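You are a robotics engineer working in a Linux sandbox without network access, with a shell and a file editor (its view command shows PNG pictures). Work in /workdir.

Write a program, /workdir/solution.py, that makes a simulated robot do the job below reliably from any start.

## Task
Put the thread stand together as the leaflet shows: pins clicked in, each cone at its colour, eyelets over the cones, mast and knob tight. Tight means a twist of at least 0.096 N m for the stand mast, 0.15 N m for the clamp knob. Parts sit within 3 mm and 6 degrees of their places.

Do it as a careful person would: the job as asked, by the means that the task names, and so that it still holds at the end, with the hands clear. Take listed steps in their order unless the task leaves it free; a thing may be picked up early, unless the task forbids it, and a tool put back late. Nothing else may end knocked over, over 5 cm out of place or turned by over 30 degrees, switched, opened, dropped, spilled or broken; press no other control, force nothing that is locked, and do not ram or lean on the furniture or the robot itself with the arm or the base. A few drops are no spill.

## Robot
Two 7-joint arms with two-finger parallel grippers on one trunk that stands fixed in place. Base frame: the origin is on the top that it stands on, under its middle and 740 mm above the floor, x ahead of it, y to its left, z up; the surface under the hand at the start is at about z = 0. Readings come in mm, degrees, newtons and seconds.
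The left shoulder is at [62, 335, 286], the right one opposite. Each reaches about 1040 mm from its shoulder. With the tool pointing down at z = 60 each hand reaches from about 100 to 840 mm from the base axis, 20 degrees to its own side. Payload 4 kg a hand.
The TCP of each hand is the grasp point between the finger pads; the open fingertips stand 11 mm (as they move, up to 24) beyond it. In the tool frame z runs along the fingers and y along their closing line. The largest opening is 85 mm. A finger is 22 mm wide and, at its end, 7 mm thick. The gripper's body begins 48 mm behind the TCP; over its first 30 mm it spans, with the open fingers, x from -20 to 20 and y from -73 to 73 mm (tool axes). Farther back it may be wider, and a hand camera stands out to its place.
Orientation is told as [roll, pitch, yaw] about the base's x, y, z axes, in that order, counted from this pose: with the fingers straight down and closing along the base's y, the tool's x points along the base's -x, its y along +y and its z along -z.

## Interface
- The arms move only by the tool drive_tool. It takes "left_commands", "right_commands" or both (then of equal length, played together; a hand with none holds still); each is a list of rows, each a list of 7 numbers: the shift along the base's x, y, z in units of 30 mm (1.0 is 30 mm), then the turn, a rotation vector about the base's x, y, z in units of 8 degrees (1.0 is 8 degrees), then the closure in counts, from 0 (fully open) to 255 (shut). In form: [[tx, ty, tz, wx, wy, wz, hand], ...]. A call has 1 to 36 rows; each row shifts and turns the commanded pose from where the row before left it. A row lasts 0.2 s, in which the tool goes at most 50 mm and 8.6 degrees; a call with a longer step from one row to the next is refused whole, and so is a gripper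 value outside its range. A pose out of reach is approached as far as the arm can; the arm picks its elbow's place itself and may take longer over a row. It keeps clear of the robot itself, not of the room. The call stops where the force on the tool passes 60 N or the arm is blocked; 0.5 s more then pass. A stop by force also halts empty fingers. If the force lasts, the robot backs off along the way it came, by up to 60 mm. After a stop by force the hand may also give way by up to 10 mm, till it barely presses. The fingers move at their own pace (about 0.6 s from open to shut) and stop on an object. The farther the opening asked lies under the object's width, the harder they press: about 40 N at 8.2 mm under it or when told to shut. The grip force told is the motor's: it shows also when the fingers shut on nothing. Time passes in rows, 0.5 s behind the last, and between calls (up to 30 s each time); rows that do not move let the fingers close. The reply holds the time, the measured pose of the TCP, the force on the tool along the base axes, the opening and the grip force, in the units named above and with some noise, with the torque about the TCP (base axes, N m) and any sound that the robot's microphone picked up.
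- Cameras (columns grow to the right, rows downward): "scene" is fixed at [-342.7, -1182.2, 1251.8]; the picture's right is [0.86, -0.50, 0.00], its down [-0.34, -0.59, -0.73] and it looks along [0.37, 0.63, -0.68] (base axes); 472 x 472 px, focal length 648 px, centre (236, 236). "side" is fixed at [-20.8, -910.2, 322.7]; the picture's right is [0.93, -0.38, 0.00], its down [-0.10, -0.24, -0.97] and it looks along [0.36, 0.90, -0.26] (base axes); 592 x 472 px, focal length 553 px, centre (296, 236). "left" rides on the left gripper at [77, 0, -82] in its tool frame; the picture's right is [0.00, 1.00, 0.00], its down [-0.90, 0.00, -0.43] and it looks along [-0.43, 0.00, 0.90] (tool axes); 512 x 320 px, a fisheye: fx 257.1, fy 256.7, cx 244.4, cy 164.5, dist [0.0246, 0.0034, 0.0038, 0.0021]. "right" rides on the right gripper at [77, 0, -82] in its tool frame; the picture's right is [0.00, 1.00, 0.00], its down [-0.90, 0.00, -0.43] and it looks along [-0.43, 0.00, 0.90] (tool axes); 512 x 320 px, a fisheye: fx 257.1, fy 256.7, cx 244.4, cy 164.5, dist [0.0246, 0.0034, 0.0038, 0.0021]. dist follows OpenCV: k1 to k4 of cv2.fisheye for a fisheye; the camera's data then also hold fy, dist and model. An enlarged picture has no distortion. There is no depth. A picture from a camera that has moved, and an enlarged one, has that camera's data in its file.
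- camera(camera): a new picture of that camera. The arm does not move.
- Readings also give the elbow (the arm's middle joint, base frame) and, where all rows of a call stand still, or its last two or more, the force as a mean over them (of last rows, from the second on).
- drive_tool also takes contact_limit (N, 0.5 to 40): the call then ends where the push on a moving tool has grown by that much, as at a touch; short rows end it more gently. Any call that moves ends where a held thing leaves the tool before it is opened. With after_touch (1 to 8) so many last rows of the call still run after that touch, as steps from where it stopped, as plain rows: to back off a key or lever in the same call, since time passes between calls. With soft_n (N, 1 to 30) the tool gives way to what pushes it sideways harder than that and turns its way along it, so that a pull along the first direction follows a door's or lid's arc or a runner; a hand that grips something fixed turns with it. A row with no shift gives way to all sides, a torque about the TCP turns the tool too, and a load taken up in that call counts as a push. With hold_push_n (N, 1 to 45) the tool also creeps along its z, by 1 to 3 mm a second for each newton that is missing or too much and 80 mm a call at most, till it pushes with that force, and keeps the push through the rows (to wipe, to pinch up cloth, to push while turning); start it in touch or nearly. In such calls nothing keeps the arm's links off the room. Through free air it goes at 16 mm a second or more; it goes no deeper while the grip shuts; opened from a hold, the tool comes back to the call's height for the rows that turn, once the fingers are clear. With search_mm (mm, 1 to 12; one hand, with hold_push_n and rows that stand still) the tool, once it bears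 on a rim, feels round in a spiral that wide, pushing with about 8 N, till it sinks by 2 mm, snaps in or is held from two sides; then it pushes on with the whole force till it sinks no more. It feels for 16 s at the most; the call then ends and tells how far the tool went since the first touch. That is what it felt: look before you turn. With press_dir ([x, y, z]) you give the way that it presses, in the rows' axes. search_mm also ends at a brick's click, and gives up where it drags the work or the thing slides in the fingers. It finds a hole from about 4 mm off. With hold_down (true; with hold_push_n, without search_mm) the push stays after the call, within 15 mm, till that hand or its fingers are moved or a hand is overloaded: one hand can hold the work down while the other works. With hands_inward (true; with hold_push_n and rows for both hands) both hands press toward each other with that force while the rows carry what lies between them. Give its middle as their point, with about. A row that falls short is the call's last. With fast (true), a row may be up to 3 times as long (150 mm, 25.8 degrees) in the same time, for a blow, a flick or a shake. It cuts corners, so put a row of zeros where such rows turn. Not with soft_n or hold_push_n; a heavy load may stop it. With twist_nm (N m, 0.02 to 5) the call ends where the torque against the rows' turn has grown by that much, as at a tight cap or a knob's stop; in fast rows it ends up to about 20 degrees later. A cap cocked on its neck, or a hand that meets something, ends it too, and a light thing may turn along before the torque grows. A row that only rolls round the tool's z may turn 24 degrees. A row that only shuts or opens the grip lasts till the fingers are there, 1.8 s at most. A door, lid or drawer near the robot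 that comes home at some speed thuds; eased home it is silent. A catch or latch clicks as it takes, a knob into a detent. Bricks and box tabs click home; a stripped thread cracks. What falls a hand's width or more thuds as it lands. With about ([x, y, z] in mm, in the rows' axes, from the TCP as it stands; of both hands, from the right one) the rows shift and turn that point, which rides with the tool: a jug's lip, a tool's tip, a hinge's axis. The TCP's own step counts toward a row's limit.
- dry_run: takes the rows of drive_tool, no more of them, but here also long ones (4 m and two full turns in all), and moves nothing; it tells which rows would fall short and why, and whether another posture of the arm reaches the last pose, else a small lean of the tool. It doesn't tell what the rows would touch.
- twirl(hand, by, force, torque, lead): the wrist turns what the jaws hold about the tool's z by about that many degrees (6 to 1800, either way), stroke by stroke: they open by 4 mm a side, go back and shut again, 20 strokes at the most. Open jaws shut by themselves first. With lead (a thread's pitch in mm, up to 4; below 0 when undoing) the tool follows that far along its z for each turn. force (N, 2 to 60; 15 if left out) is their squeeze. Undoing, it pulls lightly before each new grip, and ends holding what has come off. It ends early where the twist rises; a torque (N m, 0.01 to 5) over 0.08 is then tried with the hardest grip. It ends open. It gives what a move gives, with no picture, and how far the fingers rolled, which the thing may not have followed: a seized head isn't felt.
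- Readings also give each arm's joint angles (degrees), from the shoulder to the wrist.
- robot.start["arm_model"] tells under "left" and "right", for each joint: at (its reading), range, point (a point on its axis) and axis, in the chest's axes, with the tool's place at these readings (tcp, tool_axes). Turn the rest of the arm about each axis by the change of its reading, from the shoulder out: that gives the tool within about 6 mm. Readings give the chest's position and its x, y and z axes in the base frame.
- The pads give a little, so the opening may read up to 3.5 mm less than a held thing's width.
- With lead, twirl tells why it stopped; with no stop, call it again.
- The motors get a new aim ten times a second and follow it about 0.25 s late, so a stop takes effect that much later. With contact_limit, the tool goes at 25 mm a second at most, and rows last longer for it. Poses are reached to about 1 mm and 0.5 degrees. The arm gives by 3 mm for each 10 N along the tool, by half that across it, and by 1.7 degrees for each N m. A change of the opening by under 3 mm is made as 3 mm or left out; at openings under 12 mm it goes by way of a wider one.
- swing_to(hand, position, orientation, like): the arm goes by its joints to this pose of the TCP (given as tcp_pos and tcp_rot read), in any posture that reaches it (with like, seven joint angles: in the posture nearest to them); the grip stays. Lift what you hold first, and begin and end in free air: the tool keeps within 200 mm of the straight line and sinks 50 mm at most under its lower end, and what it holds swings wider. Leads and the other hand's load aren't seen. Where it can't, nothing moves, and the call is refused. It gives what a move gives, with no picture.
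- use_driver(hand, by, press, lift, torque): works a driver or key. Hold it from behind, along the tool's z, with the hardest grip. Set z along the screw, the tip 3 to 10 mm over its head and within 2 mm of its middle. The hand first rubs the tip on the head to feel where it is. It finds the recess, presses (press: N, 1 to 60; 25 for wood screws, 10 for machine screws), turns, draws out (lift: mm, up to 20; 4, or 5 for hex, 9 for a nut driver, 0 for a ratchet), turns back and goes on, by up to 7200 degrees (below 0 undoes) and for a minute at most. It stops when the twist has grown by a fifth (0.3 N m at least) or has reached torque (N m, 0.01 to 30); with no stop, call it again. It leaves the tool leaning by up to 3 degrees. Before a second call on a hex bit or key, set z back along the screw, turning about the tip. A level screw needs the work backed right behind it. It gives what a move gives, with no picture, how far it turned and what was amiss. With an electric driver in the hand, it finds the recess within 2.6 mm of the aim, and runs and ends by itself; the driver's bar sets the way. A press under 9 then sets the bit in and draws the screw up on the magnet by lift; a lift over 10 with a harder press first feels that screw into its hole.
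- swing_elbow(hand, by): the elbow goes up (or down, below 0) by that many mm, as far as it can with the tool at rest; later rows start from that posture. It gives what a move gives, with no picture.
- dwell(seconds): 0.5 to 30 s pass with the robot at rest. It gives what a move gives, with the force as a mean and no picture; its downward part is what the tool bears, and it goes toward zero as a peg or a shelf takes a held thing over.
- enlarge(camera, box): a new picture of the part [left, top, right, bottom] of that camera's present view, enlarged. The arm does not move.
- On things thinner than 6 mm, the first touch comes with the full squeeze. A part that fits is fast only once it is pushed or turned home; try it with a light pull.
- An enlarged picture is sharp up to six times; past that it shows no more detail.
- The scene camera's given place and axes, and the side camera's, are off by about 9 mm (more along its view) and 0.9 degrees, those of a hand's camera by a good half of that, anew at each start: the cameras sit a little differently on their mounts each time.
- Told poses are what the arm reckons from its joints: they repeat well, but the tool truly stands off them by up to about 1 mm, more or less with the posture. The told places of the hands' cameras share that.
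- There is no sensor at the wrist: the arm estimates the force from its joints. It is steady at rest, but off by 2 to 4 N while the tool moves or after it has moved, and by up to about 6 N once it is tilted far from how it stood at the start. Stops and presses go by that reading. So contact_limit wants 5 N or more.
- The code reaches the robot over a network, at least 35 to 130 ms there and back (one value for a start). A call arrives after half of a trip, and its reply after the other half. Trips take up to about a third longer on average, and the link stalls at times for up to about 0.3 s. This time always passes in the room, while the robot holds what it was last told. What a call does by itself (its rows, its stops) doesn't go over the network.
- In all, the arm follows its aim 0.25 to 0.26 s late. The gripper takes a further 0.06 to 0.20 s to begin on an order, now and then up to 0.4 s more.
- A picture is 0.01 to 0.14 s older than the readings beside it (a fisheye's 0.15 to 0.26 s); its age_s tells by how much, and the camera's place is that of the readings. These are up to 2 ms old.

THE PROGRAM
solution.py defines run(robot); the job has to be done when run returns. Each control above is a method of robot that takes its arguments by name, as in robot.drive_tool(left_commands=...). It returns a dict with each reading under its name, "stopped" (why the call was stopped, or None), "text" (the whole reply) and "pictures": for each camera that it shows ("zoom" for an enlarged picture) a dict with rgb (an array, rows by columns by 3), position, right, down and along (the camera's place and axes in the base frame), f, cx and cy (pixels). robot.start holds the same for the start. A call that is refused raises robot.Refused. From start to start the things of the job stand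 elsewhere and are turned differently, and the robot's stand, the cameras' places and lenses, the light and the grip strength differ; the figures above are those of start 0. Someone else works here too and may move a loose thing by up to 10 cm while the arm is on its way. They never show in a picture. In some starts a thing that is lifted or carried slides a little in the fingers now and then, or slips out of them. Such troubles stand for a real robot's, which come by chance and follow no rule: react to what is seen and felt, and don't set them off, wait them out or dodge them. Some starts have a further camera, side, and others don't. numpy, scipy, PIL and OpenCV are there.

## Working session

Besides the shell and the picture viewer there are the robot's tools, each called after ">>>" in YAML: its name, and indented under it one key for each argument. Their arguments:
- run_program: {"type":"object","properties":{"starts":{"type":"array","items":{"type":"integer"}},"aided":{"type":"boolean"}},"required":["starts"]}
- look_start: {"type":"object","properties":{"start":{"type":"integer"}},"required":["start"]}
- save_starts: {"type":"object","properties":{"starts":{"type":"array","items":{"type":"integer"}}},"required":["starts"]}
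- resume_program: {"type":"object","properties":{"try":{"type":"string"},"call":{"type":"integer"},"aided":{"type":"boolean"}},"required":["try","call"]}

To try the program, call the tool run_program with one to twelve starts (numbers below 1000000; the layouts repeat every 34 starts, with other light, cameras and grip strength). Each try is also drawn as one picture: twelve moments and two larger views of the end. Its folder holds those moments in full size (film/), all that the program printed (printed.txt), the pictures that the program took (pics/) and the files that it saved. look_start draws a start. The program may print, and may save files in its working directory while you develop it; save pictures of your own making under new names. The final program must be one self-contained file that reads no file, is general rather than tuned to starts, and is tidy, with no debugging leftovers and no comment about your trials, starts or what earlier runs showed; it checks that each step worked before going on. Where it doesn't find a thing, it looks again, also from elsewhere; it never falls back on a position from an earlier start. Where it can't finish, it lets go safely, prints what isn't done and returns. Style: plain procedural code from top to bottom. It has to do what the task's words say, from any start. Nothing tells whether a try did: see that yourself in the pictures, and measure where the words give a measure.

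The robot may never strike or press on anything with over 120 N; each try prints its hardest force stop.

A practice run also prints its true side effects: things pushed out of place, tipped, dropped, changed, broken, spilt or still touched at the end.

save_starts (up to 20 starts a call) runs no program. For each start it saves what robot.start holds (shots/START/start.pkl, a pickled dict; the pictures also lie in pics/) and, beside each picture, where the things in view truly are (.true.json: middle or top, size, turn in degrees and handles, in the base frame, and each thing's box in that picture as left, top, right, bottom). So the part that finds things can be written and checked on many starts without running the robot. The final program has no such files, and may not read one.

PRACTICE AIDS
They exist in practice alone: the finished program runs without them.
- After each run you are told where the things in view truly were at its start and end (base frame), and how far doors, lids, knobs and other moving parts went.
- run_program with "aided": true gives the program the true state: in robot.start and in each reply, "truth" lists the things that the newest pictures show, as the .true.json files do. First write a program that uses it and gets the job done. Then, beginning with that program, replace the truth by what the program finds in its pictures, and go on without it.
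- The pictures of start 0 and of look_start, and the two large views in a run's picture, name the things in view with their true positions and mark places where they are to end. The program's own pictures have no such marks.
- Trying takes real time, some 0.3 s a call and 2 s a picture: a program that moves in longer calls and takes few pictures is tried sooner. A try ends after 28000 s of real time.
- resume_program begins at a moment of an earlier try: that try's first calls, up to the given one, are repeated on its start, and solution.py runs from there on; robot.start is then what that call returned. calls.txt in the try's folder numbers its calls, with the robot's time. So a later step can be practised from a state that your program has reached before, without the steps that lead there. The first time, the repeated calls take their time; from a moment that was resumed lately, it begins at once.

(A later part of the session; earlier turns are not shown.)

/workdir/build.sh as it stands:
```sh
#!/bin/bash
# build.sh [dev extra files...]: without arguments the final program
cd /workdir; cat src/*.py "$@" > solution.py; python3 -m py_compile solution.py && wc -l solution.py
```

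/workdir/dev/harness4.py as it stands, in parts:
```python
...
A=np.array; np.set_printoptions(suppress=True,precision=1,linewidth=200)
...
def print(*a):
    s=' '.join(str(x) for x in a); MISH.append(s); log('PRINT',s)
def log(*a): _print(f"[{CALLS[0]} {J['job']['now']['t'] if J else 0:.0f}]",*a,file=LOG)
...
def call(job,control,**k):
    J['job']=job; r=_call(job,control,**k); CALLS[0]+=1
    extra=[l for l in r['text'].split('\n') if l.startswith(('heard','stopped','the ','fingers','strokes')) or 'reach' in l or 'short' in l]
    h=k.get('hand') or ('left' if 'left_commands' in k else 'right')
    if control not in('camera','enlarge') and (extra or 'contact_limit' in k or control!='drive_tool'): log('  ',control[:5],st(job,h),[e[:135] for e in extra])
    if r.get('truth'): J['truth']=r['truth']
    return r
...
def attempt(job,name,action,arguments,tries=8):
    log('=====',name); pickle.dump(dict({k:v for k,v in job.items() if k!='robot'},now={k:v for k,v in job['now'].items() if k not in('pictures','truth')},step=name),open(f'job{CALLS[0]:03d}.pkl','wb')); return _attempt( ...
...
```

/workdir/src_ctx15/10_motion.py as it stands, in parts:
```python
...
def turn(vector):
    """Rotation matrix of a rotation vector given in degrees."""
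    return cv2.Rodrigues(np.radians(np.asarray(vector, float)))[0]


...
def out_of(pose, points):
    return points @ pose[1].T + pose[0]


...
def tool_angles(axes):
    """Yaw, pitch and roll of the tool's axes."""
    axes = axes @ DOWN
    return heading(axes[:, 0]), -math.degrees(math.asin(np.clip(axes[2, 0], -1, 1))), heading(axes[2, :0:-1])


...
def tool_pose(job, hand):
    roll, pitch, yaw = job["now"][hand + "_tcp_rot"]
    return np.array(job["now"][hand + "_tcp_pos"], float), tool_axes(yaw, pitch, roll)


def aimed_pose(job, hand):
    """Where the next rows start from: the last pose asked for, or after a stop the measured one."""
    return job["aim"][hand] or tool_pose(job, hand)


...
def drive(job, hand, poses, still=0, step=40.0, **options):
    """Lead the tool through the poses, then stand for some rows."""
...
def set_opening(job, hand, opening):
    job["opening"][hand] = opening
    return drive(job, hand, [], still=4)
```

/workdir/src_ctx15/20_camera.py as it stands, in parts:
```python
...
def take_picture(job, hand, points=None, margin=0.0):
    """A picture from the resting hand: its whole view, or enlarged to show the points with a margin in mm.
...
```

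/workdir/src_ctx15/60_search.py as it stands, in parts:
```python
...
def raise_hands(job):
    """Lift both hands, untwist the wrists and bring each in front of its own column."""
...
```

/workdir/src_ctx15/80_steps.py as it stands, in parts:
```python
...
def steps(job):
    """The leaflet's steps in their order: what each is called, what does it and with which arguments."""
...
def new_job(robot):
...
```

```bash
cd /workdir && for s in 39 73 152 153 154 155 156 157; do echo "== $s"; grep -E "  ease|pad slipped|PADTRY|hold of the pad" runs/049_start$s/log.txt | sed -E 's/\[[0-9 ]*\] *//; s/PRINT.*slipped.*/SLIP/; s/PRINT.*hold.*/NOHOLD/; s/PADTRY (\w+) ([0-9]) y \S+ (\w+).*/\3/' | tr '\n' ';'; echo; done; sed -n '/===== the pad at the green/,/===== the pad at the yellow/p' runs/049_start155/log.txt | grep -v dry_r | cut -c1-200 | head -14;  sed -n '/===== the pad at the yellow/,/===== the pad at the blue/p' runs/049_start155/log.txt | grep -v dry_r | cut -c1-200 | head -14
```

```text
== 39
ease 1 54.0 2.8;ok;ease 1 53.6 1.7;ok;ease 1 54.0 2.7;ok;ease 1 53.6 5.7;ok;
== 73
ease 1 54.0 2.9;ok;ease 2 54.3 1.9;SLIP;ease 2 54.7 3.2;ok;ease 1 53.6 3.3;SLIP;ease 1 54.0 3.3;SLIP;ease 1 54.3 2.7;ok;ease 2 54.0 3.0;ok;
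== 152
ease 2 53.7 2.9;ok;ease 1 53.7 2.6;ok;ease 1 53.7 2.9;ok;ease 1 53.2 2.4;ok;
== 153
ease 1 53.6 1.9;ok;ease 1 54.0 2.1;ok;ease 1 53.6 1.8;ok;ease 1 53.6 1.9;ok;
== 154
ease 1 53.8 2.2;ok;ease 1 53.8 2.7;ok;ease 1 53.8 2.5;ok;ease 1 54.1 2.6;ok;
== 155
ease 2 53.2 2.5;ok;ease 2 54.3 1.1;SLIP;ease 2 54.0 2.9;ok;ease 1 53.6 4.9;SLIP;ease 1 54.0 2.6;ok;ease 1 53.6 2.2;ok;
== 156
ease 1 53.9 2.0;ok;ease 1 53.7 1.6;ok;ease 1 53.7 1.9;ok;ease 1 53.2 1.6;ok;
== 157
ease 1 54.0 1.9;ok;ease 1 54.4 2.0;ok;ease 3 54.0 1.8;ok;ease 3 53.6 0.7;NOHOLD;ease 1 53.6 1.4;ok;
[246 375] ===== the pad at the green mark
[246 375] plan pad seat 5.7 left cpu 0
[246 375] plan pad seat 5.7 None cpu 0
[246 375] plan pad seat 5.7 None cpu 0
[251 388]    swing l [379.5 446.5 430.3] [   0.1   -0.1 -159.9] F[ 0.6 -1.5  0.2] op 23.6/0.1 q[-13, 3, 7, 80, 0, 96, 0] []
[251 388] PICK pad left [ 342.4 -160.5    0. ] yaw,pitch [135.  -0.]
[254 395] fit pad [ 342.3 -161.     0. ] 0.0 d [-0.1 -0.4  0. ] share 0.98
[255 400]    drive l [ 342.2 -160.8   34.8] [  0.    0.1 134.7] F[ 0.2 -0.5  1.1] op 73.9/0.0 q[52, 52, -14, 79, 14, 50, -25] []
[257 402] fit pad [ 342.1 -160.9    0. ] 0.0 d [-0.2  0.1  0. ] share 0.95
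[258 404]    drive l [ 342.1 -161.1   24. ] [  0.    0.1 134.7] F[-1.3 -0.1  0.5] op 73.9/0.1 q[52, 53, -14, 79, 14, 48, -25] []
[261 409]    drive l [ 342.3 -160.3   22.8] [  0.    0.3 134.7] F[-0.7  0.1  0.7] op 54.3/1.1 q[52, 53, -13, 79, 15, 48, -25] ['stopped in row 2 (left hand): the held thing left the tool; the commande
[261 409]   ease 2 54.3 1.1
[263 411] held pad [ 8.7  0.8 14.5] d [ 8.8  0.8 -9.5] tilt 51.4 share 0.47 op 53.2 
[264 414] PRINT the pad at the green mark: the pad slipped out of the left hand
[311 502] ===== the pad at the yellow mark
[311 502] plan pad seat 39.5 left cpu 1
[311 502] plan pad seat 6.1 right cpu 0
[313 507] PICK pad right [ 389.1 -408.6    0. ] yaw,pitch [180.  -0.]
[316 511] fit pad [ 389.3 -408.9    0. ] 0.0 d [ 0.2 -0.4  0. ] share 0.96
[317 516]    drive r [ 389.1 -407.3   35. ] [   0.2    0.2 -179.9] F[ 0.4  0.2 -0.5] op 73.9/0.1 q[-15, 33, -3, 126, 5, 20, 7] []
[319 517] fit pad [ 389.4 -408.8    0. ] 0.0 d [0.1 0.1 0. ] share 0.98
[320 520]    drive r [ 389.6 -408.5   23.8] [   0.2    0.2 -179.9] F[ 0.9 -1.5 -0.7] op 73.9/0.1 q[-15, 34, -3, 127, 6, 18, 7] []
[322 524]   ease 1 53.6 4.9
[323 525]    drive r [ 389.6 -408.5   32.1] [   0.4    0.4 -180. ] F[ 0.4  0.  -2.3] op 53.2/0.0 q[-15, 33, -3, 127, 6, 19, 7] ['stopped in row 2 (right hand): the held thing left the tool; the comman
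[325 526] held pad [ 0.3 -0.  31.7] d [ 0.6 -0.   7.9] tilt 0.4 share 0.97 op 53.2 
[327 528] held pad [ 4.  -0.7 34.5] d [ 3.7 -0.6  2.8] tilt -7.4 share 0.35 op 53.2 
[328 530] PRINT the pad at the yellow mark: the pad slipped out of the right hand
[328 530] FIND AGAIN pad
```

```bash
cd /workdir && cat src/20_camera.py src/30_fit.py src/35_shapes.py
```

```text
# Cameras

def told_place(picture):
    return np.array(picture["position"], float), np.stack([picture["right"], picture["down"], picture["along"]], axis=1)


def camera_of(picture, mount):
    """The picture's camera, corrected by how it truly sits on its mount."""
    axes = told_place(picture)[1]
    return {"place": picture["position"] + axes @ mount[:3], "axes": axes @ turn(mount[3:]),
            "focus": np.array([picture["f"], picture.get("fy", picture["f"])]),
            "centre": np.array([picture["cx"], picture["cy"]]) - 0.5, "dist": picture.get("dist")}


def project(camera, points):
    seen = (points - camera["place"]) @ camera["axes"]
    if camera["dist"] is None:
        scale = 1.0 / np.maximum(seen[..., 2], 1e-6)
    else:
        aside = np.maximum(np.hypot(seen[..., 0], seen[..., 1]), 1e-9)
        angle = np.minimum(np.arctan2(aside, seen[..., 2]), 1.6)
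        scale = angle * np.polyval([*camera["dist"][::-1], 1.0], angle ** 2) / aside
    return seen[..., :2] * scale[..., None] * camera["focus"] + camera["centre"]


def hand_camera(job, hand, pose=None):
    """The hand's camera with the tool at a pose, or where it is now, without taking a picture."""
    pose = pose or tool_pose(job, hand)
    picture = job["lens"][hand]
    camera = camera_of(picture, job["mount"][hand])
    return dict(camera, place=out_of(pose, into(picture["tool"], camera["place"])),
                axes=pose[1] @ picture["tool"][1].T @ camera["axes"])


def take_picture(job, hand, points=None, margin=0.0):
    """A picture from the resting hand: its whole view, or enlarged to show the points with a margin in mm.

    The camera's place is reckoned from the tool's readings, so that what it measures agrees with them."""
    if points is None:
        picture = call(job, "camera", camera=hand)["pictures"][hand]
    else:
        camera = hand_camera(job, hand)
        points = np.atleast_2d(points)
        pixels = project(camera, points)
        reach = margin * camera["focus"][0] / np.linalg.norm(points - camera["place"], axis=1)[:, None]
        low = np.clip((pixels - reach).min(axis=0), [30, 0], [420, 280])
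        high = np.clip((pixels + reach).max(axis=0), low + 40, [460, 320])
        picture = call(job, "enlarge", camera=hand, box=[int(v) for v in (*low, *high)])["pictures"]["zoom"]
    picture = dict(picture, hand=hand, tool=tool_pose(job, hand), opening=job["now"][hand + "_opening"])
    lens = job["lens"].setdefault(hand, picture)
    place, axes = joined(picture["tool"], relative(lens["tool"], told_place(lens)))
    return dict(picture, position=place, right=axes[:, 0], down=axes[:, 1], along=axes[:, 2])


# Fitting outlines to pictures

def circle(centre, radius, count=48, start=0.0, span=360.0):
    """Points and tangents of a level circle or arc."""
    angle = np.radians(start + span * (np.arange(count) + 0.5) / count)
    outward = np.stack([np.cos(angle), np.sin(angle), 0 * angle], axis=1)
    return np.hstack([np.asarray(centre, float) + radius * outward, np.cross(UP, outward)])


def line(start, end, spacing):
    start, end = np.array(start, float), np.array(end, float)
    count = max(1, round(np.linalg.norm(end - start) / spacing))
    points = start + (end - start) * (np.arange(count)[:, None] + 0.5) / count
    return np.hstack([points, np.tile(unit(end - start), (count, 1))])


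def hidden_by_part(profile, points, eye, margin):
    """Which points (in the part's frame) lie behind a turned part as seen from the eye."""
    radii, heights = np.array(profile, float).T
    levels = np.linspace(heights[0] + 0.2, heights[-1] - 0.2, 50)
    rays = eye - points
    share = (levels - points[:, 2:]) / np.where(np.abs(rays[:, 2:]) < 1e-6, 1e-6, rays[:, 2:])
    aside = np.linalg.norm(points[:, None, :2] + share[..., None] * rays[:, None, :2], axis=2)
    return ((share > 0) & (share < 1) & (aside < np.interp(levels, heights, radii) + margin)).any(axis=1)


def hidden_by_box(low, high, points, eye):
    rays = np.where(np.abs(eye - points) < 1e-6, 1e-6, eye - points)
    a, b = (np.array(low) - points) / rays, (np.array(high) - points) / rays
    return np.maximum(np.minimum(a, b).max(axis=1), 0.0) < np.minimum(np.maximum(a, b).min(axis=1), 1.0)


def fingertip(opening):
    """How far the fingertips stand beyond the TCP at an opening."""
    return math.sqrt(57.5 ** 2 - (opening / 2.0 - 5.5) ** 2) - 33.0


def gripper_boxes(opening):
    """The fingers, their links and the body as boxes in the tool's frame."""
    half, tip = min(opening, 85.0) / 2.0, fingertip(min(opening, 85.0))
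    fingers = [([-11, half, tip - 40], [11, half + 13.5, tip]), ([-19, half + 2, -66], [19, half + 34, tip - 40]),
               ([-19, 20, -92], [19, 66 + half / 4.5, -62])]
    fingers = [box for low, high in fingers for box in ((low, high), ([low[0], -high[1], low[2]], [high[0], -low[1], high[2]]))]
    return np.array(fingers + [([-20, -42, -100], [20, 42, -48])], float)


def hidden_by_fingers(picture, points, eye):
    points, eye = into(picture["tool"], points), into(picture["tool"], eye)
    return np.any([hidden_by_box(low - [1.5, 0.8, 1.5], high + [1.5, 0.8, 1.5], points, eye)
                   for low, high in gripper_boxes(picture["opening"])], axis=0)


def turned_outline(shape, eye):
    """Edges that a turned part shows to an eye, both in the part's frame: its silhouette and its rings."""
    profile = np.array([(0.0, shape["profile"][0][1]), *shape["profile"], (0.0, shape["profile"][-1][1])], float)
    pieces = np.diff(profile, axis=0)
    normals = unit(np.stack([pieces[:, 1], -pieces[:, 0]], axis=1))
    limit = (normals[:, 0] * profile[:-1, 0] + normals[:, 1] * (profile[:-1, 1] - eye[2]))
    lean = normals[:, 0] * math.hypot(eye[0], eye[1])
    edges = [circle([0, 0, z], r) for r, z in shape["rings"]]
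    for k in range(1, len(pieces)):
        if tuple(profile[k]) not in shape["rings"]:
            rim = circle([0, 0, profile[k, 1]], profile[k, 0], 64)
            toward = np.cos(np.arctan2(rim[:, 1], rim[:, 0]) - math.atan2(eye[1], eye[0]))
            edges.append(rim[(lean[k - 1] * toward > limit[k - 1]) != (lean[k] * toward > limit[k])])
        if abs(limit[k]) < abs(lean[k]):
            for side in (-1, 1):
                outward = turn([0, 0, heading(eye) + side * math.degrees(math.acos(limit[k] / lean[k]))])[:, 0]
                edges.append(line(*[r * outward + z * UP for r, z in profile[k:k + 2]], 2.0))
    edges = np.vstack(edges)
    return edges[~hidden_by_part(shape["profile"], edges[:, :3], eye, -0.25)]


def visible_edges(picture, camera, shape, pose, screens):
    """The shape's edges (in its own frame) that show in the picture; screens are other things that may hide them."""
    edges = shape["edges"] if "edges" in shape else turned_outline(shape, into(pose, camera["place"]))
    for kind, foot in shape.get("bears", ()):
        edges = np.vstack([edges, turned_outline(SHAPES[kind], into(pose, camera["place"]) - foot)[::2] + [*foot, 0, 0, 0]])
    points = out_of(pose, edges[:, :3])
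    pixels = project(camera, points)
    keep = (pixels > 6).all(axis=1) & (pixels < np.array(picture["rgb"].shape[1::-1]) - 7).all(axis=1)
    keep &= ~hidden_by_fingers(picture, points, camera["place"])
    for screen, where in screens:
        behind, eye = into(where, points), into(where, camera["place"])
        keep &= ~(hidden_by_box(*screen["box"], behind, eye) if "box" in screen
                  else hidden_by_part(screen["profile"], behind, eye, 1.5))
    return edges[keep]


def edge_pixels(camera, edges, pose):
    pixels = project(camera, out_of(pose, edges[:, :3]))
    along = unit(project(camera, out_of(pose, edges[:, :3] + 0.1 * edges[:, 3:])) - pixels + 1e-9)
    return pixels, along[:, ::-1] * [1, -1]


def sample(image, pixels):
    flat = pixels.reshape(-1, pixels.shape[-2], 2).astype(np.float32)
    values = [cv2.remap(image, flat[k:k + 30000], None, cv2.INTER_LINEAR, borderMode=cv2.BORDER_REPLICATE)
              for k in range(0, len(flat), 30000)]
    return np.concatenate(values).reshape(pixels.shape[:-1] + image.shape[2:])


def slopes(picture, blur):
    """Slopes of brightness and two colour differences along the picture's axes, relative to the brightness."""
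    blur, known = round(2.0 * blur) / 2.0, picture.setdefault("slopes", {})
    if blur not in known:
        if len(known) > 1:
            known.clear()
        rgb = cv2.GaussianBlur(picture["rgb"].astype(np.float32), (0, 0), blur)
        mixed = rgb @ np.float32([[0.33, -1.0, -0.5], [0.34, 0.0, 1.0], [0.33, 1.0, -0.5]])
        level = cv2.blur(cv2.blur(mixed[..., 0], (61, 61)), (61, 61))[..., None] + 15.0
        known[blur] = [cv2.Sobel(mixed, cv2.CV_32F, dx, 1 - dx) * (blur / 3.2) / level for dx in (1, 0)]
    return known[blur]


def contrast(slope, pixels, normals):
    """Size of the step across the normals at the pixels."""
    return np.linalg.norm(sample(slope[0], pixels) * normals[..., :1] + sample(slope[1], pixels) * normals[..., 1:], axis=-1)


def nearest_edges(slope, pixels, normals, reach):
    """Offset along each normal to the best edge within reach, and that edge's contrast."""
    offsets = np.linspace(-reach, reach, int(4 * reach) + 1)
    across = pixels[:, None] + offsets[:, None] * normals[:, None]
    strength = np.mean([contrast(slope, across + k * normals[:, None, ::-1] * [1, -1], normals[:, None])
                        for k in (-1.5, 0.0, 1.5)], axis=0)
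    peak = (strength[:, 1:-1] >= strength[:, :-2]) & (strength[:, 1:-1] >= strength[:, 2:])
    best = 1 + (np.sqrt(strength[:, 1:-1]) * peak * np.exp(-(offsets[1:-1] / reach) ** 2)).argmax(axis=1)
    before, at, after = (strength[np.arange(len(best)), best + k] for k in (-1, 0, 1))
    fine = np.clip(0.5 * (before - after) / np.minimum(before - 2 * at + after, -1e-9), -0.5, 0.5)
    return offsets[best] + fine * (offsets[1] - offsets[0]), at * peak.any(axis=1)


def nudged(pose, change):
    """The pose shifted by change[:3], turned by change[3:6] and stretched along its y by change[6:] per cent."""
    return pose[0] + change[:3], turn(change[3:6]) @ pose[1] * [1.0, 1.0 + change[6:].sum() / 100.0, 1.0]


def about(axis, point, pose):
    """The freedom of a pose to turn round an axis through a point."""
    return np.r_[np.radians(np.cross(axis, pose[0] - point)), axis]


def search_pose(job, pictures, shape, pose, freedoms, grids, screens=()):
    """The pose on a grid of changes along the freedoms at which the shape's edges show best."""
    changes = np.stack(np.meshgrid(*grids), axis=-1).reshape(-1, len(grids)) @ freedoms
    turns = Rotation.from_rotvec(changes[:, 3:], degrees=True).as_matrix()
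    score = np.zeros(len(changes))
    for picture in pictures:
        camera = camera_of(picture, job["mount"][picture["hand"]])
        edges = visible_edges(picture, camera, shape, pose, screens)
        edges = edges[::1 + len(edges) // 250]
        if len(edges) < 8:
            continue
        scale = camera["focus"][0] / np.linalg.norm(pose[0] - camera["place"])
        slope = slopes(picture, max(1.0, 0.4 * scale * (grids[0][1] - grids[0][0])))
        points = (edges[:, :3] @ pose[1].T) @ turns.transpose(0, 2, 1) + (pose[0] + changes[:, None, :3])
        strength = contrast(slope, project(camera, points), edge_pixels(camera, edges, pose)[1])
        score += np.tanh(strength / 0.15).sum(axis=1)
    return nudged(pose, changes[score.argmax()])


def refine_pose(job, pictures, shape, pose, freedoms, screens=(), reach=2.0):
    """Fit the shape's edges to the pictures. Gives the pose and the share of the edges that were met."""
    views = [(p, camera_of(p, job["mount"][p["hand"]]), slopes(p, 1.0)) for p in pictures]
    share = 0.0
    for narrowing in (1.0, 0.7, 0.5, 0.35, 0.25, 0.25):
        rows, misses, weights, met = [], [], [], []
        for picture, camera, slope in views:
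            edges = visible_edges(picture, camera, shape, pose, screens)
            if len(edges) < 8:
                continue
            pixels, normals = edge_pixels(camera, edges, pose)
            scale = camera["focus"][0] / np.linalg.norm(pose[0] - camera["place"])
            window = max(2.5, reach * narrowing * scale)
            offset, strength = nearest_edges(slope, pixels, normals, window)
            moved = [project(camera, out_of(nudged(pose, 0.1 * way), edges[:, :3])) - pixels for way in freedoms]
            rows.append(10.0 * (np.array(moved) * normals).sum(axis=2).T)
            misses.append(offset)
            weights.append(np.tanh(strength / 0.1) ** 2 / (1.0 + (offset / (0.4 * window)) ** 2))
            met.append((np.abs(offset) < max(1.2, 0.3 * scale)) & (strength > 0.04))
        if not rows:
            return pose, 0.0
        rows, misses, weights = np.vstack(rows), np.concatenate(misses), np.concatenate(weights)
        weighted = rows.T * weights
        step = np.linalg.solve(weighted @ rows + 0.5 * np.eye(len(freedoms)), weighted @ misses)
        pose, share = nudged(pose, step @ freedoms), float(np.concatenate(met).mean())
    return pose, share


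# The shapes of the things

def base_edges():
    edges = [line([-152, y, 20], [152, y, 20], 5) for y in (-44, 72)]
    edges += [line([x, -31, 20], [x, 59, 20], 4) for x in (-165, 165)]
    edges += [circle([x, y, 20], 13, 6, start, 90)
              for x, y, start in ((152, 59, 0), (-152, 59, 90), (-152, -31, 180), (152, -31, 270))]
    for x in SEATS:
        edges += [circle([x, 0, 20], 4.5, 32), line([x - 15, -33, 20], [x + 15, -33, 20], 2)]
        edges += [line([x + side, -34, 20], [x + side, -43, 20], 1.5) for side in (-16, 16)]
    return np.vstack(edges)


def bar_edges():
    """The guide bar's top edges, about the hub's axis."""
    edges = [circle([0, 0, 9.7], 3.4, 32), circle([0, 0, 9.7], 13, 40, -55, 290)]
    for side in (-1, 1):
        edges += [line([7 * side, -36, 9.7], [7 * side, -13, 9.7], 2),
                  line([9 * side, -37.7, 9.7], [128 * side, -37.7, 9.7], 5),
                  line([0, -47.8, 9.7], [28 * side, -47.8, 9.7], 4),
                  line([52 * side, -47.8, 9.7], [108 * side, -47.8, 9.7], 5)]
    for x in SEATS:
        edges += [circle([x, -56, 8], 8.5, 28, 120, 300), circle([x, -56, 8], 3.5, 20)]
    return np.vstack(edges)


def frame_edges(corners, spacing):
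    return np.vstack([line(a, b, spacing) for a, b in zip(corners, corners[1:] + corners[:1])])


def box_points(low, high, spacing=8.0):
    levels = [np.linspace(a, b, 1 + math.ceil((b - a) / spacing)) for a, b in zip(low, high)]
    return np.stack(np.meshgrid(*levels), axis=-1).reshape(-1, 3)


def ring(radius, height, count=12):
    return circle([0, 0, height], radius, count)[:, :3]


def turned_part(profile, rings, patches=(), tilts=()):
    """A part made by turning a profile of (radius, height) pairs about its upright axis, and the tilts it can rest at."""
    radii, heights = np.array(profile, float).T
    levels = np.linspace(heights[0], heights[-1], 2 + int(heights[-1] / 8))
    solid = [ring(r, z, 4 + 2 * int(0.35 * r)) for r, z in zip(np.interp(levels, heights, radii), levels)]
    solid += [ring(radii[-1] / 2, heights[-1], 6), ring(radii[0] / 3, 0, 6), heights[-1] * UP]
    return {"round": True, "profile": profile, "rings": rings, "patches": patches, "tilts": tilts, "solid": np.vstack(solid),
            "blocks": np.array([[0, 0, 0, 0, 0, heights[-1], radii.max()]])}


def boxy_part(edges, boxes, patches):
    return {"edges": edges, "patches": patches, "tilts": (0,), "solid": np.vstack([box_points(*box) for box in boxes]),
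            "blocks": np.array([[*low, *high, 0.0] for low, high in boxes])}


def leaning(points):
    """Points on the leaflet's easel, given as if it stood upright."""
    return points + 0.6 * points[:, 2:] * [0, 1, 0]


def thread_cone(colour):
    profile = [(27, 0), (27.3, 8), (20.4, 92), (12.4, 98.5), (11.8, 108)]
    patches = [(colour, ring(14, 20)), (colour, ring(12, 50)), (colour, ring(8, 80)), ("wood", ring(38, 0))]
    return turned_part(profile, [(11.8, 108), (7.4, 108)], patches, (0, 95, 80))


def steel_rod(profile, rings, head, tilts):
    """A polished rod. Standing on the table it mirrors the wood, so that only its head shows its own colour."""
    shaft = line([0, 0, 4], [0, 0, 0.93 * profile[-1][1]], profile[-1][1] / 14)[:, :3]
    return dict(turned_part(profile, rings, head + [("wood", ring(16, 0))], tilts), fallen=[("grey", shaft), ("dark", shaft)])


SHAPES = {
    "base": boxy_part(base_edges(), [([-165, -44, 12], [165, 72, 20]), ([-4, 52, 20], [4, 60, 34])],
                      [("white", box_points([-150, -20, 20], [150, 60, 20], 40)),
                       ("wood", frame_edges([[-177, -56, 0], [177, -56, 0], [177, 84, 0], [-177, 84, 0]], 25)[:, :3]),
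                       ("coloured", np.vstack([box_points([x - 8, -38, 20], [x + 8, -38, 20]) for x in SEATS]))]),
    "leaflet": {"edges": frame_edges([[-219, 2, 3], [219, 2, 3], [219, 153, 255], [-219, 153, 255]], 8),
                "solid": np.vstack([leaning(box_points([-219, 0, 0], [219, 0, 255], 10)),
                                    box_points([-215, 20, 4], [215, 200, 4], 15),
                                    box_points([-130, 170, 0], [130, 170, 240], 20)]),
                "patches": [("grey", leaning(box_points([-205, 0, 15], [205, 0, 15], 30))),
                            ("grey", leaning(box_points([-205, 0, 80], [205, 0, 240], 85))),
                            ("wood", box_points([-205, -12, 0], [205, -12, 0], 30)),
                            ("wood", box_points([-232, 0, 0], [-232, 60, 0], 20)),
                            ("wood", box_points([232, 0, 0], [232, 60, 0], 20))]},
    "rack": boxy_part(frame_edges([[-25, -20, 30], [225, -20, 30], [225, 20, 30], [-25, 20, 30]], 4),
                      [([-25, -20, 0], [225, 20, 30]), ([-50, -12, 0], [250, 12, 5])],
                      [("rack", box_points([-15, -11, 30], [215, 11, 30], 22)),
                       ("wood", box_points([-15, -32, 0], [215, 32, 0], 64)),
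                       ("dark", np.array([[RACK_MAST, 0, 184]])), ("grey", np.array([[-37, 0, 0], [237, 0, 0]]))]),
    "bar": boxy_part(bar_edges(), [([-130, -48, 0], [130, -38, 10]), ([-7, -38, 0], [7, -13, 10]), ([-13, -13, 0], [13, 13, 10]),
                                   *(([x - 8, -64, 0], [x + 8, -48, 8]) for x in SEATS)],
                     [("dark", box_points([-120, -43, 9], [120, -43, 9], 20)), ("dark", box_points([0, -30, 9], [0, 6, 9])),
                      ("wood", np.array([[x, y, 0] for x in (-90, -70, -22, 22, 70, 90) for y in (-58, -27)]))]),
    "pad": turned_part([(28, 0), (29, 1), (29, 8), (28, 9)], [(4.5, 9), (29, 8)],
                       [("dark", ring(12, 9)), ("dark", ring(23, 9)), ("wood", ring(37, 0))], (0, 20, 38, 75)),
    "knob": turned_part([(12.8, 0), (12.8, 16.5)], [(3.2, 0)], [("dark", ring(7, 9)), ("wood", ring(21, 0))], (0, 90, 180)),
    "insert": turned_part([(17, 0), (17, 12), (12.5, 40), (9, 44)], [(4.5, 44)],
                          [("white", ring(9, 20)), ("white", ring(6, 30)), ("wood", ring(26, 0))], (0, 99, 180)),
    "pin": steel_rod([(3, 0), (4, 1), (4, 99), (3, 100)], [(3, 100)], [("grey", np.array([[0, 0, 100]]))], (0, 90, 78)),
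    "mast": steel_rod([(8, 0), (8, 160), (8.35, 160.1), (8.35, 196), (8, 196.1), (8, 200), (3, 200.1), (3, 221), (2.1, 222)],
                      [(8.35, 160.1), (8.35, 196), (8, 200), (2.1, 222)],
                      [("grey", line([0, 0, 164], [0, 0, 204], 8)[:, :3])], (0, 90, 83, 97)),
    **{colour + " cone": thread_cone(colour) for colour in COLOURS},
}
SHAPES["rack"]["bears"] = [("pin", np.array([x, 0, 6.0])) for x in RACK_PINS] + [("mast", np.array([RACK_MAST, 0, 6.0]))]
for outline in SHAPES.values():
    outline.update(size=np.ptp(outline["solid"], axis=0).max(), plainness=1.0 if "round" in outline else 0.7)
```

```bash
cd /workdir && cat src/40_calibrate.py; sed -n '120,$p' src/45_table.py; cat src/65_grip.py
```

```text
def fit_mount(job, hand, pictures, base):
    """Correct how the hand's camera sits, so that all its pictures agree on one base.

    Gives that base and the mean miss of its outline in pixels."""
    shape, sights = SHAPES["base"], []
    for picture in pictures:
        pose, share = refine_pose(job, [picture], shape, base, TURNING_ON_TABLE)
        if share < 0.8:
            along = np.r_[picture["along"], 0, 0, 0]
            for width, count in ((24.0, 13), (6.0, 9)):
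                shifts, turns = np.linspace(-width, width, count), np.linspace(-width, width, 5) / 6.0
                pose = search_pose(job, [picture], shape, base if width > 6 else pose, np.vstack([TURNING_ON_TABLE, along]),
                                   [shifts, shifts, turns, 6.0 * turns])
        pose, share = refine_pose(job, [picture], shape, pose, np.eye(6), reach=4.0)
        camera = camera_of(picture, job["mount"][hand])
        points = visible_edges(picture, camera, shape, pose, ())[::4, :3]
        if share > 0.5:
            sights.append((picture, points, project(camera, out_of(pose, points))))
    if not sights:
        return base, np.inf

    def misses(values):
        pose = nudged(base, values[6:] @ TURNING_ON_TABLE)
        found = [project(camera_of(picture, values[:6]), out_of(pose, points)) - pixels for picture, points, pixels in sights]
        return np.concatenate([np.vstack(found).ravel(), values[:6] / [3.0, 3.0, 6.0, 0.3, 0.3, 0.3]])

    fit = least_squares(misses, np.r_[job["mount"][hand], 0, 0, 0], loss="soft_l1")
    job["mount"][hand] = fit.x[:6]
    return nudged(base, fit.x[6:] @ TURNING_ON_TABLE), np.abs(fit.fun[:-6]).mean() * len(pictures) / len(sights)

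def floor_under(job, points):
    """The height of what a thing would rest on at the points: the base's top or the table."""
    beside = np.abs(into(job["base"]["pose"], points) - [0.0, 14.0, 0.0]) - [165.0, 58.0, np.inf]
    return BASE_TOP * (beside.max(axis=-1) < 0.0)


def free_cells(job, view, shape, taken, floor, margin):
    """The cells at which a shape could rest on this floor, within the table's edges and away from points already taken."""
    grid, taken = view["grid"], taken[(taken[:, 2] > floor + 2.0) & (taken[:, 2] < floor + 60.0)]
    free = (floor_under(job, grid) == floor if job["base"]["on"] else np.ones(grid.shape[:2])).astype(np.uint8)
    for normal, level in job["edges"]:
        free[grid @ normal > level - margin] = 0
    for i, j in np.unique(np.round((taken[:, :2] - grid[0, 0, :2]) / CELL).astype(int), axis=0).tolist():
        cv2.circle(free, (j, i), min(3, round(shape["solid"][:, 0].max() / CELL)), 0, -1)
    return free


def likely_places(view, patches, yaws, free):
    """The few poses on free cells at which the patches are best met, with their scores."""
    scores = np.array([match(view, patches, yaw) for yaw in yaws])
    best, places = scores.max(axis=0), []
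    for _ in range(4):
        i, j = np.unravel_index((best * free).argmax(), best.shape)
        places.append(((view["grid"][i, j], turn([0, 0, yaws[scores[:, i, j].argmax()]])), float(best[i, j] * free[i, j])))
        cv2.circle(free, (int(j), int(i)), 6, 0, -1)
    return [(pose, score) for pose, score in places if score > max(0.7 * places[0][1], 0.1)]


def middle_of(shape, pose):
    solid = out_of(pose, shape["solid"])
    return (solid.min(axis=0) + solid.max(axis=0)) / 2.0


def fit_on_table(job, pictures, shape, pose, width, screens=()):
    """Seek the shape's edges within a width round a pose and fit them. Gives the pose and the share of edges met."""
    freedoms, grids = ON_TABLE, [np.linspace(-width, width, 21)] * 2
    if "round" not in shape or abs(pose[1][2, 2]) < 0.99:
        swing = math.degrees(width / max(shape["size"] / 2.0, 30.0))
        freedoms = np.vstack([ON_TABLE, about(UP, middle_of(shape, pose), pose)])
        grids = [np.linspace(-width, width, 13)] * 2 + [np.linspace(-swing, swing, 9)]
    pose = search_pose(job, pictures, shape, pose, freedoms, grids, screens)
    return refine_pose(job, pictures, shape, pose, freedoms, screens, 0.3 + width / 5.0)


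def set_free(job, pictures, shape, pose, share, screens):
    """Where a fit on the table leaves many edges unmet, the shape may also lean or lie higher. Gives the better fit."""
    free = (pose, share)
    for reach in (7.0, 4.0) if share < 0.8 else ():
        free = refine_pose(job, pictures, shape, free[0], np.eye(6), screens, reach)
    sunk = min(0.0, out_of(free[0], shape["solid"])[:, 2].min())
    return max((pose, share), (shifted(free[0], -sunk * UP), 0.85 * free[1]), key=lambda entry: entry[1])


def fit_freely(job, pictures, shape, pose, width, screens=()):
    return set_free(job, pictures, shape, *fit_on_table(job, pictures, shape, pose, width, screens), screens)


def fit_in_rack(job, pictures, shape, pose, screens):
    """The same for a rod that has fallen back into the rack and may lean in its hole."""
    leans = np.eye(6)[[3, 4]]
    pose = search_pose(job, pictures, shape, pose, leans, [np.linspace(-6.0, 6.0, 25)] * 2, screens)
    return refine_pose(job, pictures, shape, pose, np.vstack([ON_TABLE, leans]), screens, 1.2)


def in_base(job, shape, pose):
    """Whether the shape would reach into the stand's base, where nothing can be."""
    solid, (low, high) = into(job["base"]["pose"], out_of(pose, shape["solid"])), np.array(BASE_BLOCK["box"])
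    return shape is not SHAPES["base"] and bool(((solid > low + [3, 4, -9]) & (solid < high - [3, 4, 4])).all(axis=1).any())


def spot(job, view, kind, taken, fallen=False):
    """Where a thing of this kind stands or, if it may have fallen, lies. Gives the pose and how sure that is (0 to 1).

    The patches leave open which end of a lying thing is which, and of a stubby one even how it is turned."""
    shape, found = SHAPES[kind], [(None, 0.0)]
    for tilt, floor in itertools.product(shape["tilts"], (0.0, BASE_TOP)) if fallen else [(0, 0.0)]:
        resting, patches = stance(shape, tilt, floor)
        yaws = [0.0] if "round" in shape and tilt % 180 == 0 else np.arange(-180.0, 180.0, 3.0)
        free = free_cells(job, view, shape, taken, floor, 22.0 if fallen else -30.0)
        for place, score in likely_places(view, patches, yaws, free):
            screens = screens_for(job, {"pose": place, "on": None}) if fallen else ()
            guesses = [joined(place, joined(upright(0, 0, 0, yaw), resting))
                       for yaw in (range(0, 360, 180 if shape["size"] > 50.0 else 36) if tilt % 180 else [0])]
            fits = [fit_on_table(job, view["pictures"], shape, guess, 15.0 if "cone" in kind else 9.0, screens)
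                    for guess in guesses]
            for pose, share in sorted(fits, key=lambda entry: -entry[1])[:2]:
                if fallen:
                    pose, share = set_free(job, view["pictures"], shape, pose, share, screens)
                if not (fallen and in_base(job, shape, pose)):
                    found.append((pose, score * share / shape["plainness"]))
    return max(found, key=lambda entry: entry[1])


# Looking at what a hand holds

def fit_held(job, picture, kind, grip, swing):
    """How a thing sits in the hand, also after sliding or tipping by up to some degrees, and the share of its edges met.

    Of two fits that meet as many edges, the one nearer to how it sat before is believed."""
    tool, shape = picture["tool"], SHAPES[kind]
    was, pinch = joined(tool, grip), out_of(tool, np.array([0.0, 0.0, 12.0]))
    across, aside, down = np.pad([np.cross(UP, tool[1][:, 1]), tool[1][:, 1], -UP], [(0, 0), (0, 3)])
    hinges = [] if kind == "knob" else [tool[1][:, 1], np.cross(was[1][:, 2], tool[1][:, 1])]
    tips = [about(axis, pinch, was) for axis in hinges]
    sought = np.array([aside, down, across, *tips[:1]])
    swings = np.linspace(-swing, swing, max(7, 1 + int(swing)))
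    grids = [np.linspace(-2.0, 2.0, 9), np.linspace(-2.0, 2.0, 7), [-2.0, 0.0, 2.0], swings][:len(sought)]
    best = (was, 0.0, -1.0)
    for slide in (None, *np.arange(0.0, 37.0, 4.0), -4.0, -8.0):
        pose = was if slide is None else search_pose(job, [picture], shape, nudged(was, slide * down), sought, grids)
        for freedoms in ([aside, down, *tips], [across, aside, down, *tips], [across, aside, down, *tips]):
            pose, share = refine_pose(job, [picture], shape, pose, np.array(freedoms), reach=1.5)
            strayed = (out_of(pose, into(was, pinch)) - pinch) @ across[:3]
            tipped = np.degrees(np.linalg.norm(pose[1][:, 2] - was[1][:, 2])) / swing
            belief = share + 0.04 * (across is freedoms[0]) - 0.008 * strayed ** 2 - 0.15 * tipped ** 2 - 0.04 * bool(slide)
            best = max(best, (pose, share, belief), key=lambda entry: entry[2])
        if best[1] > 0.87:
            break
    return relative(tool, best[0]), best[1]


def fit_held_pad(job, picture, grip):
    """The same for a felt pad, which the fingers squash and which tips easily between them."""
    tool, shape = picture["tool"], SHAPES["pad"]
    middle, closing = out_of(joined(tool, grip), 4.5 * UP), tool[1][:, 1]
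    normal = unit(np.cross(np.cross(closing, (tool[1] @ grip[1])[:, 2]), closing))
    axes = np.stack([np.cross(closing, normal), closing * (picture["opening"] + 0.3) / 58.0, normal], axis=1)
    grids = [np.linspace(-2.0, 2.0, 7), np.linspace(-4.0, 4.0, 11), np.linspace(-6.0, 6.0, 13), np.linspace(-6.0, 6.0, 5)]
    best = (None, 0.0, -1.0)
    for tipped in (None, 0.0, 14.0, -14.0, 28.0, -28.0, 42.0, -42.0):
        tipping = turn((tipped or 0.0) * closing)
        pose = (middle - 4.5 * tipping @ normal, tipping @ axes)
        freedoms = np.array([*np.pad([closing, np.cross(UP, closing), UP], [(0, 0), (0, 3)]), about(closing, middle, pose)])
        if tipped is not None:
            pose = search_pose(job, [picture], shape, pose, freedoms, grids)
        freedoms = np.pad(freedoms, [(0, 1), (0, 1)]) + np.diag([0, 0, 0, 0, 1.0], 2)[:5]
        for reach in (1.5, 1.0):
            pose, share = refine_pose(job, [picture], shape, pose, freedoms, reach=reach)
        best = max(best, (pose, share, share - 0.001 * abs(tipped or 0.0)), key=lambda entry: entry[2])
        if best[1] > 0.9:
            break
    return relative(tool, (best[0][0], unit(best[0][1].T).T)), best[1]


def measure_grip(job, hand):
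    """Look how the held thing sits in the hand now. Gives the share of its edges that were met."""
    thing = held_by(job, hand)
    kind, solid = thing["kind"], solid_of(job, thing)
    picture = take_picture(job, hand, np.vstack([solid, solid - 20.0 * UP]), 8.0)
    if kind == "pad":
        grip, share = fit_held_pad(job, picture, thing["pose"])
    else:
        hanging = kind != "bar" and pose_of(job, thing)[1][2, 2] > 0.9
        grip, share = fit_held(job, picture, kind, thing["pose"], 2.4 if hanging else 30.0)
        if hanging and share < 0.7:
            tipped = fit_held(job, picture, kind, thing["pose"], 30.0)
            grip, share = tipped if tipped[1] > share + 0.15 else (grip, share)
    if share > 0.55:
        thing["pose"] = grip
    return share
```

```bash
cd /workdir && python3 - <<'EOF'
import glob,re
for f in sorted(glob.glob('/workdir/runs/04[259]_*/log.txt')+glob.glob('/workdir/runs/037_*/log.txt')):
    step='';o={}
    for l in open(f):
        if '=====' in l: step=l.split('===== ')[1].strip()
        m=re.search(r"twirl (\w) \[ *\S+ +\S+ +(\S+?) *\].*fingers rolled: (\S+?)'",l)
        if m: o.setdefault(step[4:],[]).append(f"{float(m[3]):.0f}"+('T' if 'torque' in l else 'S' if 'stopped' in l else ''))
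    if o: print(f.split('/')[-2],' | '.join(k+' '+' '.join(v) for k,v in o.items()))
EOF
```

```text
037_start100 mast 900 522T | knob 880 760 513T
037_start101 mast 900 532T | knob 900 900 362T
037_start102 mast 880 553T | knob 870 900 373T
037_start103 mast 900 532T | knob 890 900 372T
037_start104 mast 900 512T | knob 900 740 502T
037_start105 mast 900 516T | knob 900 750 502T
037_start106 mast 900 522T | knob 900 770 476T
037_start108 mast 900 542T | knob 900 760 476T
037_start111 mast 900 501T | knob 880 900 373T
045_start142 mast 900 516T | knob 900 760 487T
045_start143 mast 900 522T | knob 900 770 476T
045_start144 mast 900 516T | knob 880 770 502T
045_start145 mast 880 541T | knob 880 720 544T -90 73T
045_start146 mast 890 541T | knob 900 900 333T
045_start147 mast 900 535T | knob 860 900 373T
045_start148 mast 900 516T | knob 900 750 513T
045_start149 mast 900 522T | knob 880 900 362T
045_start150 mast 890 516T | knob 870 900 373T
045_start151 mast 900 511T | knob 737 0S 890 540T
049_start152 mast 100 900 412T | knob 100 900 900 234T
049_start153 mast 100 900 412T | knob 100 900 900 234T
049_start154 mast 100 900 423T | knob 100 900 900 234T -90 67T
049_start155 mast 100 900 411T | knob 100 900 900 245T
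049_start156 mast 100 900 412T | knob 100 900 900 241T
049_start157 mast 100 900 422T | knob 100 900 900 253T
049_start39 mast 100 900 403T | knob 100 900 900 270T
049_start73 mast 100 900 433T | knob 100 900 900 223T -90 67T
```

```bash
cd /workdir && cat > dev/x17.py <<'EOF'

def T(job,hand,tag):
    take_picture(job,hand,out_of(job['base']['pose'],A([[0,56,200.],[0,56,245.]])),10.0)
    log('TRUTH',tag,[(t['name'],t['yaw'],t['centre'][2]) for t in J['truth'] if any(k in t['name'] for k in('mast','knob','guide','base'))])
def moment(job,hand,s=8):
    return np.mean([call(job,'dwell',seconds=0.5)[hand+'_moment'][2] for _ in range(1)]+[call(job,'dwell',seconds=s)[hand+'_moment'][2]])
_st=screw_tight
def screw_tight(job,hand,thing):
    _st(job,hand,thing); T(job,hand,'tight '+thing['kind'])
    if thing['kind']=='mast':
        set_opening(job,hand,0.0); a=0
        log('M0',call(job,'dwell',seconds=10)['text'][-500:].replace('\n',' | '))
        for d in [-2,-2,-2,-3,-3,-4,-4,-5,-5]+[5,5,4,4,3,3,2,2,2,2,2,3,3]:
            p=aimed_pose(job,hand); a+=d; drive(job,hand,[(p[0],p[1]@turn([0,0,d]))],still=2)
            m=[call(job,'dwell',seconds=3)[hand+'_moment'][2] for _ in range(6)]
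            log('M',a,round(tool_angles(tool_pose(job,hand)[1])[0],1),f'{np.mean(m):.3f} +- {np.std(m):.3f}'); T(job,hand,'')
        set_opening(job,hand,26.0); _st(job,hand,thing); T(job,hand,'tight again')
_tw=twirl
def twirl(job,hand,thing,by):
    if by<0: T(job,hand,'before undo')
    r=_tw(job,hand,thing,by)
    if by<0: T(job,hand,'after undo')
    return r
def dev_run(robot):
    job=new_job(robot); raise_hands(job); attempt(job,'look',survey,[0],1); w=steps(job)
    for k in (16,17,18,18,18): attempt(job,*w[k])
EOF
./build.sh dev/harness4.py dev/x17.py
```

```text
2319 solution.py
```

>>> run_program:
  starts: [153]
  aided: true

```text
start 153: the program ran to its end; ended at 1272 s after 467 calls; force stops 0; side effects: none; picture: runs/051_start153/film.png
truly, at the start (base frame, mm): stand base middle [319.0, 59.0, 17.0], turned -92.0 degrees; felt pad middle [172.0, 10.0, 5.0], turned 95.0 degrees; cone insert middle [478.0, 275.0, 22.0], turned -111.0 degrees; thread cone middle [287.0, 613.0, 54.0], turned 138.0 degrees; felt pad middle [395.0, -372.0, 5.0], turned -145.0 degrees; cone insert middle [398.0, 496.0, 22.0], turned -140.0 degrees; thread cone middle [353.0, 314.0, 54.0], turned 73.0 degrees; felt pad middle [612.0, -218.0, 5.0], turned -25.0 degrees; cone insert middle [212.0, 477.0, 22.0], turned 45.0 degrees; thread cone middle [339.0, 412.0, 54.0], turned 7.0 degrees; felt pad middle [416.0, -168.0, 5.0], turned -43.0 degrees; cone insert middle [119.0, 239.0, 22.0], turned -1.0 degrees; thread cone middle [473.0, 421.0, 54.0], turned 22.0 degrees; guide bar middle [477.0, 89.0, 5.0], turned -97.0 degrees; spool pin middle [495.0, -110.0, 56.0], turned 0.0 degrees; spool pin middle [495.0, -155.0, 56.0], turned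 0.0 degrees
truly, at the end (base frame, mm): stand base middle [319.0, 59.0, 17.0], turned -92.0 degrees; felt pad middle [172.0, 10.0, 5.0], turned 95.0 degrees; cone insert middle [478.0, 275.0, 22.0], turned -111.0 degrees; thread cone middle [287.0, 613.0, 54.0], turned 138.0 degrees; felt pad middle [395.0, -372.0, 5.0], turned -145.0 degrees; cone insert middle [398.0, 496.0, 22.0], turned -140.0 degrees; thread cone middle [353.0, 314.0, 54.0], turned 73.0 degrees; felt pad middle [612.0, -218.0, 5.0], turned -25.0 degrees; cone insert middle [212.0, 477.0, 22.0], turned 45.0 degrees; thread cone middle [339.0, 412.0, 54.0], turned 7.0 degrees; felt pad middle [416.0, -168.0, 5.0], turned -43.0 degrees; cone insert middle [119.0, 239.0, 22.0], turned -1.0 degrees; thread cone middle [473.0, 421.0, 54.0], turned 22.0 degrees; guide bar middle [336.0, 58.0, 225.0], turned -92.0 degrees; spool pin middle [495.0, -110.0, 56.0], turned 0.0 degrees; spool pin middle [495.0, -155.0, 56.0], turned 0.0 degrees
the guide bar: the bar is not where it was real 1362
```

```bash
cd /workdir; grep -E "TRUTH|\] M|twirl|BAR|=====" runs/051_start153/log.txt | sed -E 's/np.float64//g; s/ +/ /g; s/(twirl .) .* q\[[^]]*\]/\1/' | cut -c1-330
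```

```text
[8 15] ===== look
[89 119] ===== the mast
[115 177] twirl r ['fingers rolled: 100.0', 'strokes: 2']
[117 246] twirl r ['fingers rolled: 900.0', 'strokes: 6']
[119 283] twirl r ['fingers rolled: 412.0', 'strokes: 4', 'stopped: the twist at the wrist rose to the torque asked for']
[120 283] TRUTH tight mast [('stand base', -92.0, 17.0), ('guide bar', -97.0, 5.0)]
[122 296] M0 gles: [24.7, -6.2, 52.6, 80.0, 5.1, 103.7, -5.6] | left_elbow: [27.3, 354.0, 705.0] | right_tcp_pos: [360.1, 57.5, 202.7] | right_tcp_rot: [0.0, 0.4, 98.8] | right_force: [-0.2, -1.0, 0.7] | right_mean force: [-0.2, -1.02, 0.65] | right_moment: [0.08, -0.15, -0.04] | right_opening: 15.5 | right_gripper_force: 42.9 |
[129 318] M -2 100.8 -0.035 +- 0.030
[130 318] TRUTH [('stand base', -92.0, 17.0), ('guide bar', -97.0, 5.0)]
[137 341] M -4 102.7 -0.010 +- 0.024
[138 341] TRUTH [('stand base', -92.0, 17.0), ('guide bar', -97.0, 5.0)]
[145 363] M -6 104.9 -0.185 +- 0.021
[146 363] TRUTH [('stand base', -92.0, 17.0), ('guide bar', -97.0, 5.0)]
[153 386] M -9 107.5 -0.043 +- 0.005
[154 386] TRUTH [('stand base', -92.0, 17.0), ('guide bar', -97.0, 5.0)]
[161 408] M -12 110.6 0.005 +- 0.015
[162 408] TRUTH [('stand base', -92.0, 17.0), ('guide bar', -97.0, 5.0)]
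[169 431] M -16 114.6 -0.022 +- 0.004
[170 431] TRUTH [('stand base', -92.0, 17.0), ('guide bar', -97.0, 5.0)]
[177 453] M -20 118.7 0.023 +- 0.005
[178 453] TRUTH [('stand base', -92.0, 17.0), ('guide bar', -97.0, 5.0)]
[185 476] M -25 123.7 -0.015 +- 0.005
[186 476] TRUTH [('stand base', -92.0, 17.0), ('guide bar', -97.0, 5.0)]
[193 498] M -30 128.7 0.047 +- 0.007
[194 498] TRUTH [('stand base', -92.0, 17.0), ('guide bar', -97.0, 5.0)]
[201 521] M -25 123.7 -0.023 +- 0.007
[202 521] TRUTH [('stand base', -92.0, 17.0), ('guide bar', -97.0, 5.0)]
[209 544] M -20 118.7 -0.073 +- 0.005
[210 544] TRUTH [('stand base', -92.0, 17.0), ('guide bar', -97.0, 5.0)]
[217 566] M -16 114.9 0.108 +- 0.007
[218 566] TRUTH [('stand base', -92.0, 17.0), ('guide bar', -97.0, 5.0)]
[225 589] M -12 111.0 0.010 +- 0.008
[226 589] TRUTH [('stand base', -92.0, 17.0), ('guide bar', -97.0, 5.0)]
[233 611] M -9 107.9 0.093 +- 0.025
[234 611] TRUTH [('stand base', -92.0, 17.0), ('guide bar', -97.0, 5.0)]
[241 634] M -6 105.0 0.048 +- 0.016
[242 634] TRUTH [('stand base', -92.0, 17.0), ('guide bar', -97.0, 5.0)]
[249 656] M -4 102.8 -0.007 +- 0.021
[250 656] TRUTH [('stand base', -92.0, 17.0), ('guide bar', -97.0, 5.0)]
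[257 679] M -2 100.7 0.057 +- 0.031
[258 679] TRUTH [('stand base', -92.0, 17.0), ('guide bar', -97.0, 5.0)]
[265 702] M 0 98.7 0.083 +- 0.031
[266 702] TRUTH [('stand base', -92.0, 17.0), ('guide bar', -97.0, 5.0)]
[273 724] M 2 96.9 0.117 +- 0.032
[274 724] TRUTH [('stand base', -92.0, 17.0), ('guide bar', -97.0, 5.0)]
[281 747] M 4 94.9 0.042 +- 0.035
[282 747] TRUTH [('stand base', -92.0, 17.0), ('guide bar', -97.0, 5.0)]
[289 769] M 7 92.0 0.002 +- 0.035
[290 769] TRUTH [('stand base', -92.0, 17.0), ('guide bar', -97.0, 5.0)]
[297 792] M 10 89.1 0.217 +- 0.026
[298 792] TRUTH [('stand base', -92.0, 17.0), ('guide bar', -97.0, 5.0)]
[300 804] twirl r ['fingers rolled: 2.0', 'strokes: 2', 'stopped: the twist at the wrist rose to the torque asked for']
[301 804] TRUTH tight again [('stand base', -92.0, 17.0), ('guide bar', -97.0, 5.0)]
[304 810] ===== the guide bar
[358 897] BAR askew 0.15 [('stand base', None, 0), ('guide bar', None, 9)]
[358 897] ===== the knob
[394 960] twirl l ['fingers rolled: 100.0', 'strokes: 2']
[396 1027] twirl l ['fingers rolled: 900.0', 'strokes: 6']
[398 1096] twirl l ['fingers rolled: 900.0', 'strokes: 6']
[400 1120] twirl l ['fingers rolled: 234.0', 'strokes: 3', 'stopped: the twist at the wrist rose to the torque asked for']
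[401 1120] TRUTH tight knob [('stand base', -92.0, 17.0), ('guide bar', -93.0, 225.0)]
[410 1134] BAR askew -0.68 [('stand base', None, 0), ('guide bar', None, 0)]
[410 1134] ===== the knob
[425 1165] TRUTH before undo [('stand base', -92.0, 17.0), ('guide bar', -93.0, 225.0)]
[426 1173] twirl l ['fingers rolled: -90.0', 'strokes: 2']
[427 1173] TRUTH after undo [('stand base', -92.0, 17.0), ('guide bar', -94.0, 225.0)]
[429 1192] twirl l ['fingers rolled: 71.0', 'strokes: 3', 'stopped: the twist at the wrist rose to the torque asked for']
[430 1192] TRUTH tight knob [('stand base', -92.0, 17.0), ('guide bar', -92.0, 225.0)]
[439 1206] BAR askew -0.4 [('stand base', None, 0), ('guide bar', None, 0)]
[439 1206] ===== the knob
[453 1231] TRUTH before undo [('stand base', -92.0, 17.0), ('guide bar', -92.0, 225.0)]
[454 1239] twirl l ['fingers rolled: -90.0', 'strokes: 2']
[455 1239] TRUTH after undo [('stand base', -92.0, 17.0), ('guide bar', -93.0, 225.0)]
[457 1258] twirl l ['fingers rolled: 74.0', 'strokes: 2', 'stopped: the twist at the wrist rose to the torque asked for']
[458 1258] TRUTH tight knob [('stand base', -92.0, 17.0), ('guide bar', -92.0, 225.0)]
[467 1272] BAR askew 0.03 [('stand base', None, 0), ('guide bar', None, 0)]
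```

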